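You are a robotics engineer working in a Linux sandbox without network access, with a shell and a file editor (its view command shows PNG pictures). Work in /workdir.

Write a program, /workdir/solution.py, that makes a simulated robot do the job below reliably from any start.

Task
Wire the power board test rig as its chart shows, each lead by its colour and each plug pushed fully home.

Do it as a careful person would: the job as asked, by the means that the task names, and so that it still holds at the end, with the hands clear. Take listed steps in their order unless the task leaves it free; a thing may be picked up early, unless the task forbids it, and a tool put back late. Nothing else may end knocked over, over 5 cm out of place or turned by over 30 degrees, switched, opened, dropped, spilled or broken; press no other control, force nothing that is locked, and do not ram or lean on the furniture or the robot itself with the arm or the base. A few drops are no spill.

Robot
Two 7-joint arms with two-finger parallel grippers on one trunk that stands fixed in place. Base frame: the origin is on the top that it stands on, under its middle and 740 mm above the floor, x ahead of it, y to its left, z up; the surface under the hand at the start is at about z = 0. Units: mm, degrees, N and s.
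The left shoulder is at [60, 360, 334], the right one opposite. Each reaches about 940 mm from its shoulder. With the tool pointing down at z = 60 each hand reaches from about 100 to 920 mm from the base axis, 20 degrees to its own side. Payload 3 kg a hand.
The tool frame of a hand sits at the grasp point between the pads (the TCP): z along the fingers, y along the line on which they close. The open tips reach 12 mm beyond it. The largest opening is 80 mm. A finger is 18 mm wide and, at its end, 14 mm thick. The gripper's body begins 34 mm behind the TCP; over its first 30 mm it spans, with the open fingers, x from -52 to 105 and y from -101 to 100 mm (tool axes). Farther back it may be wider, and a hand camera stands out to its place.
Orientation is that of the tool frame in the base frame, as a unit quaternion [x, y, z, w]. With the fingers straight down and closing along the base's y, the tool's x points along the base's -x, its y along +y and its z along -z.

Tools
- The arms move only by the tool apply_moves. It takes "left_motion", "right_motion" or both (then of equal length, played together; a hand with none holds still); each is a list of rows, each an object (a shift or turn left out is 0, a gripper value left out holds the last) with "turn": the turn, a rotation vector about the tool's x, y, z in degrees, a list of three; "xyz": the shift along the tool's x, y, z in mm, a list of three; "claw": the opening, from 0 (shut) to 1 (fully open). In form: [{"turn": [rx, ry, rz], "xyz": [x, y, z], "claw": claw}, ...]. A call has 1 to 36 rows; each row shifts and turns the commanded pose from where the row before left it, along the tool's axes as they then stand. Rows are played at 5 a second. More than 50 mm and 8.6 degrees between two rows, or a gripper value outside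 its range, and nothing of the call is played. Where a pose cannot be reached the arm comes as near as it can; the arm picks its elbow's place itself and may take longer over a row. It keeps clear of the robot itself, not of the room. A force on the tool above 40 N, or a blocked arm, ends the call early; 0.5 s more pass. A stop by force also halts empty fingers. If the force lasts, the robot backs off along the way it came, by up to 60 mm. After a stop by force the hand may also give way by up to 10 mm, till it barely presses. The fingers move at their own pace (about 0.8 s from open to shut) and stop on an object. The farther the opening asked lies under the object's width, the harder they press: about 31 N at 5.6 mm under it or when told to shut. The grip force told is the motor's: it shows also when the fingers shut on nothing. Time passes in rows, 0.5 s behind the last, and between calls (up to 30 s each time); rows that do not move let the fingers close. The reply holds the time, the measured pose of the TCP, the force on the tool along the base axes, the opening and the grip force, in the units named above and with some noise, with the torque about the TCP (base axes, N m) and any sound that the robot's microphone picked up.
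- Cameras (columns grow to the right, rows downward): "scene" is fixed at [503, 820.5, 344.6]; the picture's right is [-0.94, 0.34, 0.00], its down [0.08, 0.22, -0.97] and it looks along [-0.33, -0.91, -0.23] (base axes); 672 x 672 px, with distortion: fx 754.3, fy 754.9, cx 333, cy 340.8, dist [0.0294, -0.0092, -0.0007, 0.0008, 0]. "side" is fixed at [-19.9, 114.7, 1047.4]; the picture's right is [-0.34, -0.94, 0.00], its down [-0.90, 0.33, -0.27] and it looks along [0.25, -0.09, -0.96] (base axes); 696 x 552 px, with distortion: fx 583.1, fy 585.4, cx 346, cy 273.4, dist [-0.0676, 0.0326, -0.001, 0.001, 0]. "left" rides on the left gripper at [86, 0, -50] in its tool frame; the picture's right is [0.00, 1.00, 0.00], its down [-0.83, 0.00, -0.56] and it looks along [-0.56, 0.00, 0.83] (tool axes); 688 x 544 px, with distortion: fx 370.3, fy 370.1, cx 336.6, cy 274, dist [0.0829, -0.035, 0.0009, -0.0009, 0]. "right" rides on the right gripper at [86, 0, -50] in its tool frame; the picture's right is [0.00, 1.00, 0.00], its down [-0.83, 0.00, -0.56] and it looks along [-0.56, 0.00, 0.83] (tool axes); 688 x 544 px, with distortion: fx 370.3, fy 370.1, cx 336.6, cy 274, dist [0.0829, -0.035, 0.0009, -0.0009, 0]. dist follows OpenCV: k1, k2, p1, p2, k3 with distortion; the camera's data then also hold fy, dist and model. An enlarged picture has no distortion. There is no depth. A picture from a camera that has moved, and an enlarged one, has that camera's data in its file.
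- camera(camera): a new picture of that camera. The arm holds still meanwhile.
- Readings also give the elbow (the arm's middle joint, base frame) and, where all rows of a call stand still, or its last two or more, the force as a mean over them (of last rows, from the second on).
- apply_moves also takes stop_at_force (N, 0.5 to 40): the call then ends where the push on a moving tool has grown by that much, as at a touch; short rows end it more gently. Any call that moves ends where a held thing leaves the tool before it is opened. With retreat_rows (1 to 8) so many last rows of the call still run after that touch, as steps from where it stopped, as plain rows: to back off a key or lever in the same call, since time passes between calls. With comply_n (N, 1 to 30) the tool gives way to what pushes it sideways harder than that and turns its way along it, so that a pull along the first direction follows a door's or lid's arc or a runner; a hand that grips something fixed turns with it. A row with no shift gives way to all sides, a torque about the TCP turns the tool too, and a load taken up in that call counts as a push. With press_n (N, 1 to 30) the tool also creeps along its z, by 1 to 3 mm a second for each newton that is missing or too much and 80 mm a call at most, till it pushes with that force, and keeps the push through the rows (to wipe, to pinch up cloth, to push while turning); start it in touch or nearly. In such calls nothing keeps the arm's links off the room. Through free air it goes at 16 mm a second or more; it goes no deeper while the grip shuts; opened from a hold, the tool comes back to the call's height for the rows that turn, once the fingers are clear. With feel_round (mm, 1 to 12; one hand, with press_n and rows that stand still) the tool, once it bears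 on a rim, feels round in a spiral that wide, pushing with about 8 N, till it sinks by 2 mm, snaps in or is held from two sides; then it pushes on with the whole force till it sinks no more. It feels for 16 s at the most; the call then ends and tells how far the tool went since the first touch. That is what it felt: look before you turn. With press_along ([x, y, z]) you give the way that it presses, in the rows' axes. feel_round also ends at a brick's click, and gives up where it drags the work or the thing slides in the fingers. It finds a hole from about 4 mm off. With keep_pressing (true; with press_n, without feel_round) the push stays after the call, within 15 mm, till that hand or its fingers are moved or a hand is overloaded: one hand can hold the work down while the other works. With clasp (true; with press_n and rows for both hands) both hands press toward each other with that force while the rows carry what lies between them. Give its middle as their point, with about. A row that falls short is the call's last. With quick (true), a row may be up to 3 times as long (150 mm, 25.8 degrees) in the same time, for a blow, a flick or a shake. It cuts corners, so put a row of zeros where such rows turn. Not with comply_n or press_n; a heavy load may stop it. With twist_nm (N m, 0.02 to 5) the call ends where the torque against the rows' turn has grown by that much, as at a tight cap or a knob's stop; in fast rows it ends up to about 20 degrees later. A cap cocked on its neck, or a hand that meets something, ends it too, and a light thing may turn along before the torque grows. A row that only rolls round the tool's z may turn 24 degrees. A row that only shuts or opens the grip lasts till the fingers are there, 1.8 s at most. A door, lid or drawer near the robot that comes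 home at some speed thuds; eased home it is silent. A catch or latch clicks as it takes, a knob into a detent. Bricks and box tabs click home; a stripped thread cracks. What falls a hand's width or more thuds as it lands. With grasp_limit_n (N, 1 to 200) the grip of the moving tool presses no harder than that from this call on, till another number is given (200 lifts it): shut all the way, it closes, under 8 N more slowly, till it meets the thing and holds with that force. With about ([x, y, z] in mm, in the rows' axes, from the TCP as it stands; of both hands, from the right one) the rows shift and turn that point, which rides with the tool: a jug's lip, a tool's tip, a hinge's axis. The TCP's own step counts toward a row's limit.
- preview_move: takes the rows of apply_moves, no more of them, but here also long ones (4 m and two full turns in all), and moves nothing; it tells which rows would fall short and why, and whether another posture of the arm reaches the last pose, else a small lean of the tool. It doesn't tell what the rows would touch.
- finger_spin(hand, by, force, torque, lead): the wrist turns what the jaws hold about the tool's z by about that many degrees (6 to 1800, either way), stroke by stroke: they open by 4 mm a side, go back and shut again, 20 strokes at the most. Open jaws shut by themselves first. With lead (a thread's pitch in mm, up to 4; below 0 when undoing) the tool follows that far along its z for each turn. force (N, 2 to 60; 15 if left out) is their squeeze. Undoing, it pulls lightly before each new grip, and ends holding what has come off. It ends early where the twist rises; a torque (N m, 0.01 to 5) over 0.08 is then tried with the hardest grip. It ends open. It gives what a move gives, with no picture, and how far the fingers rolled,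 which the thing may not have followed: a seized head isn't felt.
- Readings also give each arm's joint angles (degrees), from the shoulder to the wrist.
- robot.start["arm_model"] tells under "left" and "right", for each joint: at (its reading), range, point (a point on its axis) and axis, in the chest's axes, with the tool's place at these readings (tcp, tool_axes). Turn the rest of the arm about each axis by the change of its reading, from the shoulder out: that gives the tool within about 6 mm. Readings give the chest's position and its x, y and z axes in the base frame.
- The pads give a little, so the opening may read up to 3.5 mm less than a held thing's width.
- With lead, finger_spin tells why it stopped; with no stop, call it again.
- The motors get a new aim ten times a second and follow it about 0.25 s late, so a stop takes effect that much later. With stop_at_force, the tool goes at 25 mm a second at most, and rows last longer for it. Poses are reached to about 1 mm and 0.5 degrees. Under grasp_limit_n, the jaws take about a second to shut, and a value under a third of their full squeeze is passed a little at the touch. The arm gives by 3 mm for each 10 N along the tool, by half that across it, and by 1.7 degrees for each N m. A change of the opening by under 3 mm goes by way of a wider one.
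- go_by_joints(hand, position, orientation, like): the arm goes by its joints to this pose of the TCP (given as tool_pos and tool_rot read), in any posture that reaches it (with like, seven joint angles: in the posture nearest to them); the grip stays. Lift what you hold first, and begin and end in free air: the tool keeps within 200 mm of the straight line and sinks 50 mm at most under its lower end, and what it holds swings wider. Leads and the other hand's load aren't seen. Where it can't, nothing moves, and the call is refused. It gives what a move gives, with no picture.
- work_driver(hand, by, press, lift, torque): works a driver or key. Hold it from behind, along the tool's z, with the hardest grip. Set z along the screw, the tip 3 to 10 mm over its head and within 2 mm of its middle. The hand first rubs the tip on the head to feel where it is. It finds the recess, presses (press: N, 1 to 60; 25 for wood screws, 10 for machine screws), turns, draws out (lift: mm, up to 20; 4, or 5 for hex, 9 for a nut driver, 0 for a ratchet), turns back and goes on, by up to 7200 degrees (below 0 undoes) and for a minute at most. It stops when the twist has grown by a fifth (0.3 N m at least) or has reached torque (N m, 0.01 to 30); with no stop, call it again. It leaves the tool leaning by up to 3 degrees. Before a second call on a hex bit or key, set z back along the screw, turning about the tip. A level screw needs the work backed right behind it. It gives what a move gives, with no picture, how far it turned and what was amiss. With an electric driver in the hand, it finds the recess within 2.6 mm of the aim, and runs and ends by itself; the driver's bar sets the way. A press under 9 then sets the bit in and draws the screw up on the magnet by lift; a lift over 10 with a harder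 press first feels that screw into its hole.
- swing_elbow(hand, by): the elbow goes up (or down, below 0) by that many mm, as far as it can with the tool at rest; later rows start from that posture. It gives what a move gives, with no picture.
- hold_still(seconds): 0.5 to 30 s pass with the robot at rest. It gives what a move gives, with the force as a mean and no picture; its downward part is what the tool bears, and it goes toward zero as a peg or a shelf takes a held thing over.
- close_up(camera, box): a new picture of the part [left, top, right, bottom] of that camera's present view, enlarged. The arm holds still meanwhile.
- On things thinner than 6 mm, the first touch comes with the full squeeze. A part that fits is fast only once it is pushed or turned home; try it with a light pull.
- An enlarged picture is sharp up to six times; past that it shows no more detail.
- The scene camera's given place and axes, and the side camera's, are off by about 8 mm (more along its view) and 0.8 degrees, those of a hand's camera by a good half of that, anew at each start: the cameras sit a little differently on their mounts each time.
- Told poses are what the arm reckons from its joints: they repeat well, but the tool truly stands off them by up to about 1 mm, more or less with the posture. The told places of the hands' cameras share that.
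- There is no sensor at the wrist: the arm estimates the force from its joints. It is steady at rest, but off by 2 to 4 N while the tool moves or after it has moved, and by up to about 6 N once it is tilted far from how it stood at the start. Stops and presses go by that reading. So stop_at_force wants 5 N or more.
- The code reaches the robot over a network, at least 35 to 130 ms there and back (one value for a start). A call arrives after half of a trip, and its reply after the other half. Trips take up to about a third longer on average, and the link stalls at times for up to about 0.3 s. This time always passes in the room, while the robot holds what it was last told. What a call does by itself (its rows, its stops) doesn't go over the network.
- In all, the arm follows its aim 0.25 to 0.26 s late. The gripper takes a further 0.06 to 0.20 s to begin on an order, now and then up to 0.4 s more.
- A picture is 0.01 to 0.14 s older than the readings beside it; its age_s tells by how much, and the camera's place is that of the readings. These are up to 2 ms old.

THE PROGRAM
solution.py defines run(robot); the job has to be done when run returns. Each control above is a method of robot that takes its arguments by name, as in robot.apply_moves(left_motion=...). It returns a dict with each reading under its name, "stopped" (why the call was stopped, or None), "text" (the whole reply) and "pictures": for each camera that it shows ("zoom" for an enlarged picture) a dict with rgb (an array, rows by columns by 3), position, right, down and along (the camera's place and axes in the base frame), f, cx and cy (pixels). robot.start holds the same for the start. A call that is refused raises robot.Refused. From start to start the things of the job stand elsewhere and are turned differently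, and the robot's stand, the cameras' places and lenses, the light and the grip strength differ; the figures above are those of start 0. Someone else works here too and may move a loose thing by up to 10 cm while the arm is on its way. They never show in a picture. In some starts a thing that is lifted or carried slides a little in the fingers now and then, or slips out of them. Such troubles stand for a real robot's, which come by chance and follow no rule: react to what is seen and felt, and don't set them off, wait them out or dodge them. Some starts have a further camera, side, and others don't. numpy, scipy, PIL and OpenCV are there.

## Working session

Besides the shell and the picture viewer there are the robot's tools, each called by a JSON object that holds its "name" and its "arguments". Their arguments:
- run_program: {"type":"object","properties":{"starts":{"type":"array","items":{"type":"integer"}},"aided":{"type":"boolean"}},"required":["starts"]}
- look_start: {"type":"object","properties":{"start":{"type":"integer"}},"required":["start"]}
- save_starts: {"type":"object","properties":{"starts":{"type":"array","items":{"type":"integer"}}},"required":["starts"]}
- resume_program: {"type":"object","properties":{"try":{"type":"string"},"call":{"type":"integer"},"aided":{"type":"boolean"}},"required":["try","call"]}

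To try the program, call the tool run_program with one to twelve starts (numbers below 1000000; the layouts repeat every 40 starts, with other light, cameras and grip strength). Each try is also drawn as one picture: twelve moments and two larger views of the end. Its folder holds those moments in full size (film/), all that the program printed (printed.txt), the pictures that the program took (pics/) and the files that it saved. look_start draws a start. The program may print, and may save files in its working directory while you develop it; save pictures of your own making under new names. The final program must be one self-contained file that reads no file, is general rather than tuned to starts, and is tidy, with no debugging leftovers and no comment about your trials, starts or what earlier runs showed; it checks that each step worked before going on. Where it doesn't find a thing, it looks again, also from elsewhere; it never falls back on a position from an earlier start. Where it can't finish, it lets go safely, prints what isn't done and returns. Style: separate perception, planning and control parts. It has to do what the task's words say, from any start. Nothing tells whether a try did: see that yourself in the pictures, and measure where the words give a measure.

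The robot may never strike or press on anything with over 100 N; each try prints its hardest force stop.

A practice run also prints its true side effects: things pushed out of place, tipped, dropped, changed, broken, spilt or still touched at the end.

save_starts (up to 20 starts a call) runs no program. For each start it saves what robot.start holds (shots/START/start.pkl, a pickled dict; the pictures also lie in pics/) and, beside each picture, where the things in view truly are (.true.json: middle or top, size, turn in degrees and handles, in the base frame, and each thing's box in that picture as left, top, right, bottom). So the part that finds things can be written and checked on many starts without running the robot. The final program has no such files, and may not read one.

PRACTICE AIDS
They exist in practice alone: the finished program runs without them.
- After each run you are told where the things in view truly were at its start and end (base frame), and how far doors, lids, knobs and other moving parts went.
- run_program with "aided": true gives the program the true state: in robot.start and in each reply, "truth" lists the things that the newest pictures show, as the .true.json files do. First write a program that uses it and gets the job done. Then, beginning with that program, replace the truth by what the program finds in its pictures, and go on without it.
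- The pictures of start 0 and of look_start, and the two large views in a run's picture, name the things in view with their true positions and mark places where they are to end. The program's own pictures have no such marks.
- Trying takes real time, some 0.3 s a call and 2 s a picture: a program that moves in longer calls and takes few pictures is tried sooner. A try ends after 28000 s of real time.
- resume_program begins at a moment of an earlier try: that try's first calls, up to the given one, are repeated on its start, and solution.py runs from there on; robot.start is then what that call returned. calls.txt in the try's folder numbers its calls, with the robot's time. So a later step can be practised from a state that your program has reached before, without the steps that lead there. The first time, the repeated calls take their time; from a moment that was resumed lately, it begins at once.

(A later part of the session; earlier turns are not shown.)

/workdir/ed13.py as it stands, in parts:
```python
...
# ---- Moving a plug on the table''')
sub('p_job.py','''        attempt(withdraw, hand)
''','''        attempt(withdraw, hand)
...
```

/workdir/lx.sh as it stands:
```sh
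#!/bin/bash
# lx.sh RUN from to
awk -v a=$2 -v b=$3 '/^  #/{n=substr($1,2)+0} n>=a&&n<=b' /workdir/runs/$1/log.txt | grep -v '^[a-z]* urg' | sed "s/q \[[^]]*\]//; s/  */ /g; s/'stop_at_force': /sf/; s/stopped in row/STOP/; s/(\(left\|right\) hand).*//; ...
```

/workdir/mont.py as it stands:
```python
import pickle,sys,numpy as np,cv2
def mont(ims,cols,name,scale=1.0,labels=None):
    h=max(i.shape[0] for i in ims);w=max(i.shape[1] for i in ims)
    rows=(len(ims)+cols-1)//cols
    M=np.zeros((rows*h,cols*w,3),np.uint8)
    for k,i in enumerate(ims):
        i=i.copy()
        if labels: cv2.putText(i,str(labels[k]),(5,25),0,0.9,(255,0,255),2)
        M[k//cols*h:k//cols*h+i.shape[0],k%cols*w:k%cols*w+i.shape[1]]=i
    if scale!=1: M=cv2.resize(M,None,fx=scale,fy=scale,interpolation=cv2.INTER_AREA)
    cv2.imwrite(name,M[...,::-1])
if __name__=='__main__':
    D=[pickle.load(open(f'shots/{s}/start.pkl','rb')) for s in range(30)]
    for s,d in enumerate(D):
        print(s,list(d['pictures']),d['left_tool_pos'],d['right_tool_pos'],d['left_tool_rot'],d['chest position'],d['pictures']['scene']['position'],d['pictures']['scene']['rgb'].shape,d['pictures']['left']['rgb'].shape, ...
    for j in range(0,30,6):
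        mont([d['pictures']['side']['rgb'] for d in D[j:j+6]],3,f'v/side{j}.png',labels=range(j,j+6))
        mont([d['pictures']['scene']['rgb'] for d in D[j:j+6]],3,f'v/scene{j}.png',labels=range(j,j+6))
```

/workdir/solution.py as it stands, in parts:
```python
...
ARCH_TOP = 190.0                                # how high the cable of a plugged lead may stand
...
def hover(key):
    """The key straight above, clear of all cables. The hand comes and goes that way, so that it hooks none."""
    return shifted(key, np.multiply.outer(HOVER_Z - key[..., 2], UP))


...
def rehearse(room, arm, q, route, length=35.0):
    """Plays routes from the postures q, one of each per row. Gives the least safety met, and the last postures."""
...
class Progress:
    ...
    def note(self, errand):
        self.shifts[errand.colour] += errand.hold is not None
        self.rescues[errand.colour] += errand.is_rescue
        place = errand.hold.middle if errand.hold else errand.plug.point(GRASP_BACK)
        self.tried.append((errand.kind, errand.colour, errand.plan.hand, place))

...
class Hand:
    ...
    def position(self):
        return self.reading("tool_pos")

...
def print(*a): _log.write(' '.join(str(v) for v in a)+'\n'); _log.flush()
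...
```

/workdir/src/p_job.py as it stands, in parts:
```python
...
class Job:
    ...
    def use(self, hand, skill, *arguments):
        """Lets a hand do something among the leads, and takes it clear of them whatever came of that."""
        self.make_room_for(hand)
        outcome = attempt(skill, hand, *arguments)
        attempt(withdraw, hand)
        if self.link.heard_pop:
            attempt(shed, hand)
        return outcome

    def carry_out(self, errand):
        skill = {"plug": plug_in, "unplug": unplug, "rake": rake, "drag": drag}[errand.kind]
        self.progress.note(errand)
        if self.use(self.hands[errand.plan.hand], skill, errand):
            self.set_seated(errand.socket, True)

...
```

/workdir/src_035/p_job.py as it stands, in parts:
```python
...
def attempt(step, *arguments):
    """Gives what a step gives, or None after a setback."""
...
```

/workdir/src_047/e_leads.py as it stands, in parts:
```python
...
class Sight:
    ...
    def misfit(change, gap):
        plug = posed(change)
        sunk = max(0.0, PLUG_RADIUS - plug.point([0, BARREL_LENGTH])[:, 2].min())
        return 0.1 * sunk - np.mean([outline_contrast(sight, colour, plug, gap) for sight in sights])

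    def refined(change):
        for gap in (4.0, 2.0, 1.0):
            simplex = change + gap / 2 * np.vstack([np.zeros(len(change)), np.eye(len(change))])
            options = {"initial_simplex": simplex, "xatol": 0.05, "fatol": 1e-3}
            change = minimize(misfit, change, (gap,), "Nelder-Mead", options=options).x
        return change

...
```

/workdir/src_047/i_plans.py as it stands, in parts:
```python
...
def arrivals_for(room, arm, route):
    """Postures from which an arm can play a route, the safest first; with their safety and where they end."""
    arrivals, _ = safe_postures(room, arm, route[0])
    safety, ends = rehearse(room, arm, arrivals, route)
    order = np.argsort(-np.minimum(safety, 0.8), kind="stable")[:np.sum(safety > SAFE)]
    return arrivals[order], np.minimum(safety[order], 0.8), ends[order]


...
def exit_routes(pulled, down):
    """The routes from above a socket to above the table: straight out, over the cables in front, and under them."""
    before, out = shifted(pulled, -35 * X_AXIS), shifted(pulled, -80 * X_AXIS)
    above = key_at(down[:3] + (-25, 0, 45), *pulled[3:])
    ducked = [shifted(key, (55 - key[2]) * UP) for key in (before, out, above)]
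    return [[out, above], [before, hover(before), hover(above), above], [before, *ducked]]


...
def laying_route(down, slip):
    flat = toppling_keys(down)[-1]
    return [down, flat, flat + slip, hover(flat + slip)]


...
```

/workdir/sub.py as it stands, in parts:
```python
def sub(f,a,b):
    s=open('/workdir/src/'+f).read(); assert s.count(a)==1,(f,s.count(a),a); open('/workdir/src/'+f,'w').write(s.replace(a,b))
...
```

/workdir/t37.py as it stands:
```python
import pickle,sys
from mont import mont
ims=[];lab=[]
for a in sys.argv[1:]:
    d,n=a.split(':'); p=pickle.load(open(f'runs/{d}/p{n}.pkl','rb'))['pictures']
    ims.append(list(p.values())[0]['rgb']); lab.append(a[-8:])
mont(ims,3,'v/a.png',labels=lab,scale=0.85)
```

```bash
cd /workdir; A=""; for r in runs/048_*; do n=$(grep SHED $r/log.txt | head -1 | cut -d' ' -f2); A="$A $(basename $r):$((n+1))"; echo $(basename $r) $(awk -v a=$n '/^  #/{m=substr($1,2)+0} m>a && /apply/{printf "%s ",$4}' $r/log.txt) $(grep '^HEARD\|^STOP\|^SETBACK\|Traceback' $r/log.txt | grep -v "pop\|look_from" | cut -c1-70); done; sed -i 's/mont(ims,3,/mont(ims,int(len(ims)>6)+3,/; s/scale=0.85/scale=0.85 if len(ims)<7 else 0.6/' t37.py; python3 t37.py $A; ./lx.sh 048_start126 94 112 | cut -c1-100
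```

```text
048_start120 9 1 8 18 18 16 1 9 1 STOP 56 stopped in row 1 (left hand): the force on the tool passed its
048_start121 9 1 8 18 18 18 1 9 1 HEARD 132 thud
048_start122 9 1 14 18 18 10 1 9 1 HEARD 111 thud
048_start123 9 1 8 18 18 18 1 9 1
048_start125 9 1 16 18 18 6 1 9 1
048_start126 9 1 18 16 18 14 1 9 1
048_start127 9 1 16 18 18 12 1 9 1
048_start128 1 16 4 18 4 1 1
048_start135 9 1 14 18 18 14 1 9 1
048_start139 9 1 18 16 18 14 1 9 1 STOP 118 stopped in row 1 (left hand): the force on the tool passed it
048_start146 9 1 18 16 18 14 1 9 1
048_start148 9 1 18 12 18 10 1 9 1
 #94 l 4 {sf9.0} [182.1, -175.1, 31.7] F [5.2, -1.8, 0.3] w 69.9
 #95 l 11 {sf9.0} [183.0, -175.3, 161.8] F [1.3, 0.5, -1.7] w 69.9
 #96 l 2 {'grasp_limit_n': 10.0} [183.0, -175.3, 161.4] F [1.3, 1.0, -1.5] w 0.0
 #97 l 1 [183.0, -175.3, 161.4] F [1.5, 0.8, -1.5] w 20.0
 #98 l 15 {sf9.0} [184.2, -175.5, 340.0] F [2.6, -1.0, -1.0] w 20.0
 #99 l 1 [184.0, -175.6, 339.9] F [2.9, -1.1, -1.3] w 20.0
SHED 99
 #100 camera scene
 #101 l 9 {sf9.0} [183.0, -175.8, 240.8] F [0.4, 0.9, -0.3] w 20.0
 #102 l 1 [183.0, -175.7, 240.8] F [0.6, 0.7, -0.4] w 70.3
 #103 l 18 [183.6, -176.2, 241.3] F [1.9, -1.6, -0.5] w 70.3
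 #104 l 16 [183.1, -176.1, 240.8] F [2.1, -0.4, -0.4] w 70.3
 #105 l 18 [183.6, -176.2, 241.2] F [2.0, -0.8, 0.1] w 70.3
 #106 l 14 [183.9, -176.0, 240.7] F [2.5, 0.3, 1.1] w 70.3
 #107 l 1 [183.9, -176.1, 240.4] F [2.3, -0.4, 1.2] w 20.1
 #108 l 9 {sf9.0} [182.8, -175.3, 340.1] F [2.9, 0.9, -0.8] w 20.1
 #109 l 1 [182.7, -175.4, 339.9] F [2.9, 1.1, -0.8] w 20.1
 #110 camera scene
 #111 go_by l 0 [490.1, 330.3, 540.3] F [2.7, -0.4, -1.9] w 20.1
 #112 camera scene
Not done: the red plug of socket 1 from the left is not in; the red plug of socket 3 from the left i
```

View /workdir/v/a.png

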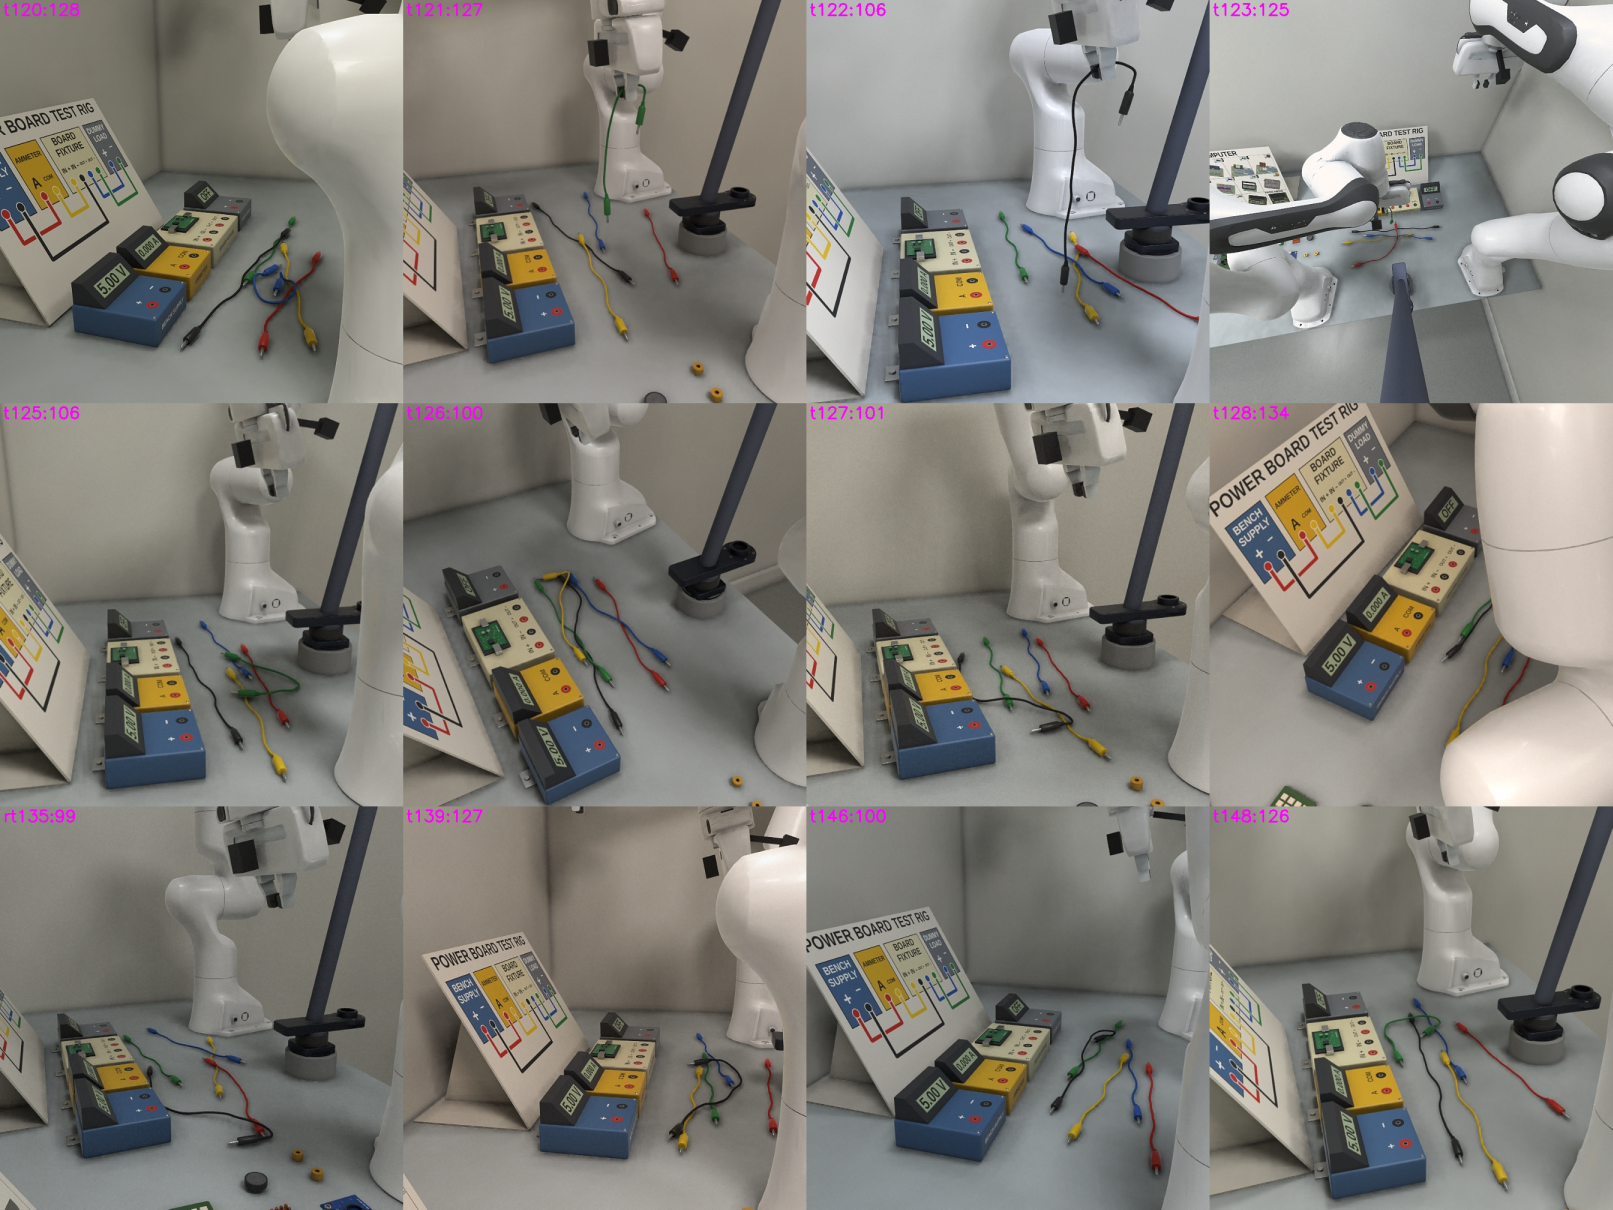

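```bash
cd /workdir && cat > ed15.py <<'EOF'
from sub import *
sub('p_job.py','''        attempt(withdraw, hand)
        if self.link.heard_pop:
''','''        let_a_plug_go = skill is plug_in and not outcome and hand.position[2] < ARCH_TOP
        attempt(withdraw, hand)
        if let_a_plug_go or self.link.heard_pop:
''')
sub('p_job.py','''        self.progress.note(errand)
''','''        print(f"The {errand.plan.hand} hand is to {errand.kind} the {errand.colour} lead.")
        self.progress.note(errand)
''')
EOF
python3 ed15.py; cat src/[a-z]_*.py > solution.py; python3 -m pyflakes solution.py; awk 'length>120{print FILENAME":"FNR": "length": "$0}' src/*.py; grep -n -i "start[0-9 ]*[0-9]\|trial\|debug\|truth\|open(" solution.py | head; wc -l solution.py
```

```text
src/c_sockets.py:25: 121:         middle[:2] += np.linalg.lstsq(directions[:, :2] * weights[:, None], outward * weights, rcond=None)[0].clip(-2, 2)
src/d_things.py:21: 121:     shares = np.clip(along / np.linalg.norm(typical, axis=1) * 1.4 - 0.2, 0, 1) * (along == along.max(-1, keepdims=True))
src/e_leads.py:66: 125:     pattern = [((-12.5, 12.5), (1, 4), 1), ((-15, 15), (8.5, 11.5), -1), ((17, 32), (1, 4), -0.8), ((-27, -17), (1, 1), 0.3)]
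src/e_leads.py:125: 123:     free = refined(min((np.array([0, 0, 0, rise, 0.0]) for rise in range(0, 50, 4)), key=lambda start: misfit(start, 5.0)))
src/g_arm.py:74: 121:         seeds = np.random.default_rng(0).uniform((-90, -30, -90, 100, -150, -10, -190), (90, 60, 90, 165, 150, 110, 100),
src/i_plans.py:257: 124:         arrivals = arrivals_for(room, arm, [*approach, pulled, *exit_routes(pulled, down)[0], *laying_route(down, slip)])[0]
src/j_shifts.py:160: 127:             safety = np.minimum(safety[start], rehearse(room, arm, ends[start], [stroke.grasp, *onward, hover(onward[-1])])[0])
src/k_choice.py:117: 122:         Where the first plug overtakes it, or the cable buckles near the instruments, there is no telling how it will lie.
2259 solution.py
python3.13: No module named pyflakes
```

```bash
cd /workdir && cat > ed16.py <<'EOF'
from sub import *
sub('c_sockets.py','''        middle[:2] += np.linalg.lstsq(directions[:, :2] * weights[:, None], outward * weights, rcond=None)[0].clip(-2, 2)''','''        step = np.linalg.lstsq(directions[:, :2] * weights[:, None], outward * weights, rcond=None)[0]
        middle[:2] += step.clip(-2, 2)''')
sub('d_things.py','''    shares = np.clip(along / np.linalg.norm(typical, axis=1) * 1.4 - 0.2, 0, 1) * (along == along.max(-1, keepdims=True))''','''    strongest = along == along.max(-1, keepdims=True)
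    shares = np.clip(along / np.linalg.norm(typical, axis=1) * 1.4 - 0.2, 0, 1) * strongest''')
sub('e_leads.py',''', ((17, 32), (1, 4), -0.8), ((-27''',''',
               ((17, 32), (1, 4), -0.8), ((-27''')
sub('e_leads.py','''    free = refined(min((np.array([0, 0, 0, rise, 0.0]) for rise in range(0, 50, 4)), key=lambda start: misfit(start, 5.0)))''','''    slopes = [np.array([0, 0, 0, rise, 0.0]) for rise in range(0, 50, 4)]
    free = refined(min(slopes, key=lambda start: misfit(start, 5.0)))''')
sub('g_arm.py','''        seeds = np.random.default_rng(0).uniform((-90, -30, -90, 100, -150, -10, -190), (90, 60, 90, 165, 150, 110, 100),
                                                 (tries, 7))''','''        low, high = (-90, -30, -90, 100, -150, -10, -190), (90, 60, 90, 165, 150, 110, 100)
        seeds = np.random.default_rng(0).uniform(low, high, (tries, 7))''')
sub('i_plans.py','''        arrivals = arrivals_for(room, arm, [*approach, pulled, *exit_routes(pulled, down)[0], *laying_route(down, slip)])[0]''','''        route = [*approach, pulled, *exit_routes(pulled, down)[0], *laying_route(down, slip)]
        arrivals = arrivals_for(room, arm, route)[0]''')
sub('j_shifts.py','''            safety = np.minimum(safety[start], rehearse(room, arm, ends[start], [stroke.grasp, *onward, hover(onward[-1])])[0])''','''            route = [stroke.grasp, *onward, hover(onward[-1])]
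            safety = np.minimum(safety[start], rehearse(room, arm, ends[start], route)[0])''')
sub('k_choice.py','Where the first plug overtakes it, or the cable buckles near the instruments, there is no telling how it will lie.','Where the first plug overtakes it, or the cable buckles by the instruments, there is no telling how it lies.')
EOF
python3 ed16.py; cat src/[a-z]_*.py > solution.py; awk 'length>120{print FILENAME":"FNR": "length}' src/*.py; sed -n 18,28p src/c_sockets.py; sed -n 118,130p src/e_leads.py
cat > lint.py <<'EOF'
import ast,symtable,builtins,re,collections
s=open('solution.py').read(); t=symtable.symtable(s,'s','exec'); G={x.get_name() for x in t.get_symbols() if x.is_assigned() or x.is_imported() or x.is_namespace()}
def walk(t):
    for x in t.get_symbols():
        if x.is_global() and x.is_referenced() and x.get_name() not in G and not hasattr(builtins,x.get_name()): print('undefined',t.get_name(),x.get_name())
        if t.get_type()=='function' and x.is_local() and not x.is_referenced() and x.get_name() not in('_','self','.0') and not any(x.get_name() in [y.get_name() for y in c.get_symbols()] for c in t.get_children()): print('unused local',t.get_name(),x.get_name())
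    for c in t.get_children(): walk(c)
walk(t)
T=ast.parse(s); C=collections.Counter([n.id for n in ast.walk(T) if isinstance(n,ast.Name) and isinstance(n.ctx,ast.Load)]+[n.attr for n in ast.walk(T) if isinstance(n,ast.Attribute)])
print('unused',[g for g in G if not C[g]],[n.name for n in ast.walk(T) if isinstance(n,ast.FunctionDef) and not C[n.name] and n.name[0]!='_'])
EOF
python3 lint.py; timeout 100 python3 t28.py 047_start108 | cut -c1-120 | head -20
```

```text
    middle = np.array(guess, float)
    for _ in range(6):
        colours = view.sample(middle + directions[:, None] * radii[:, None])
        profile = np.median(colours, 0)
        slope, unlike = np.gradient(profile, radii, axis=0), np.mean((colours - profile) ** 2, (1, 2))
        weights = 1 / np.hypot(1, unlike / (2 * np.median(unlike) + 1e-6))
        outward = -np.sum((colours - profile) * slope, (1, 2)) / (np.sum(slope ** 2) + 1e-6)
        step = np.linalg.lstsq(directions[:, :2] * weights[:, None], outward * weights, rcond=None)[0]
        middle[:2] += step.clip(-2, 2)
    contrast = np.var(profile, 0).mean()
    return middle, contrast / (contrast + unlike.mean() + 1e-6)
            simplex = change + gap / 2 * np.vstack([np.zeros(len(change)), np.eye(len(change))])
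            options = {"initial_simplex": simplex, "xatol": 0.05, "fatol": 1e-3}
            change = minimize(misfit, change, (gap,), "Nelder-Mead", options=options).x
        return change

    middle = np.append(guess.point(BARREL_LENGTH / 2)[:2], PLUG_RADIUS)
    towards = sights[0].view.position - middle
    flat = refined(np.zeros(3))
    slopes = [np.array([0, 0, 0, rise, 0.0]) for rise in range(0, 50, 4)]
    free = refined(min(slopes, key=lambda start: misfit(start, 5.0)))
    plug = posed(free if misfit(free, 1.5) < misfit(flat, 1.5) - 0.12 else flat)
    return plug, outline_contrast(sights[0], colour, plug, 2.0)

unused local spot_plugs directions
unused local misfit gap
unused local fit_rod share
unused local share sight
unused local share offset
unused local __init__ best
unused local hindrance colour
unused local spheres shoulder
unused local spheres forearm
unused local robot_distance berth
unused local stroke_keys grasp
unused local drags shortest
unused local arms_for kind
unused local arms_for colour
unused local arms_for place
unused local arms_for tries
unused local holds plug
unused local best_stroke holds
unused local best_stroke shortest
unused local look_closely grid
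unused local put_back away
unused local look_over_table grid
unused [] []
047_start108 374 
   old red drag left m 0.42/0.42 plug [46 185] at [50 166 15 100 -30] to [160 166 21 100 -30] 
   new red drag right m 0.41/0.41 plug [46 185] at [49 169 14 280 15] to [194 169 20 280 15]
047_start108 543 
   old blue rake left m 0.39/0.39 plug [238 -138] at [253 -125 15 180 10] to [192 -125 15 180 10] 
   new blue drag left m 0.44/0.44 plug [238 -138] at [219 -67 14 325 -15] to [134 -138 20 325 -15]
047_start108 same 14
```

```bash
cd /workdir && cp -r src src_049 && cp solution.py final_049.py && tail -12 solution.py
```

```text
            attempt(self.park, hand)
        print(self.progress.report() if self.progress else "Not done: no lead is plugged in.")


def run(robot):
    job = Job(robot)
    for _ in range(2):
        attempt(job.get_ready)
        if job.progress:
            job.work()
            break
    job.finish()
```

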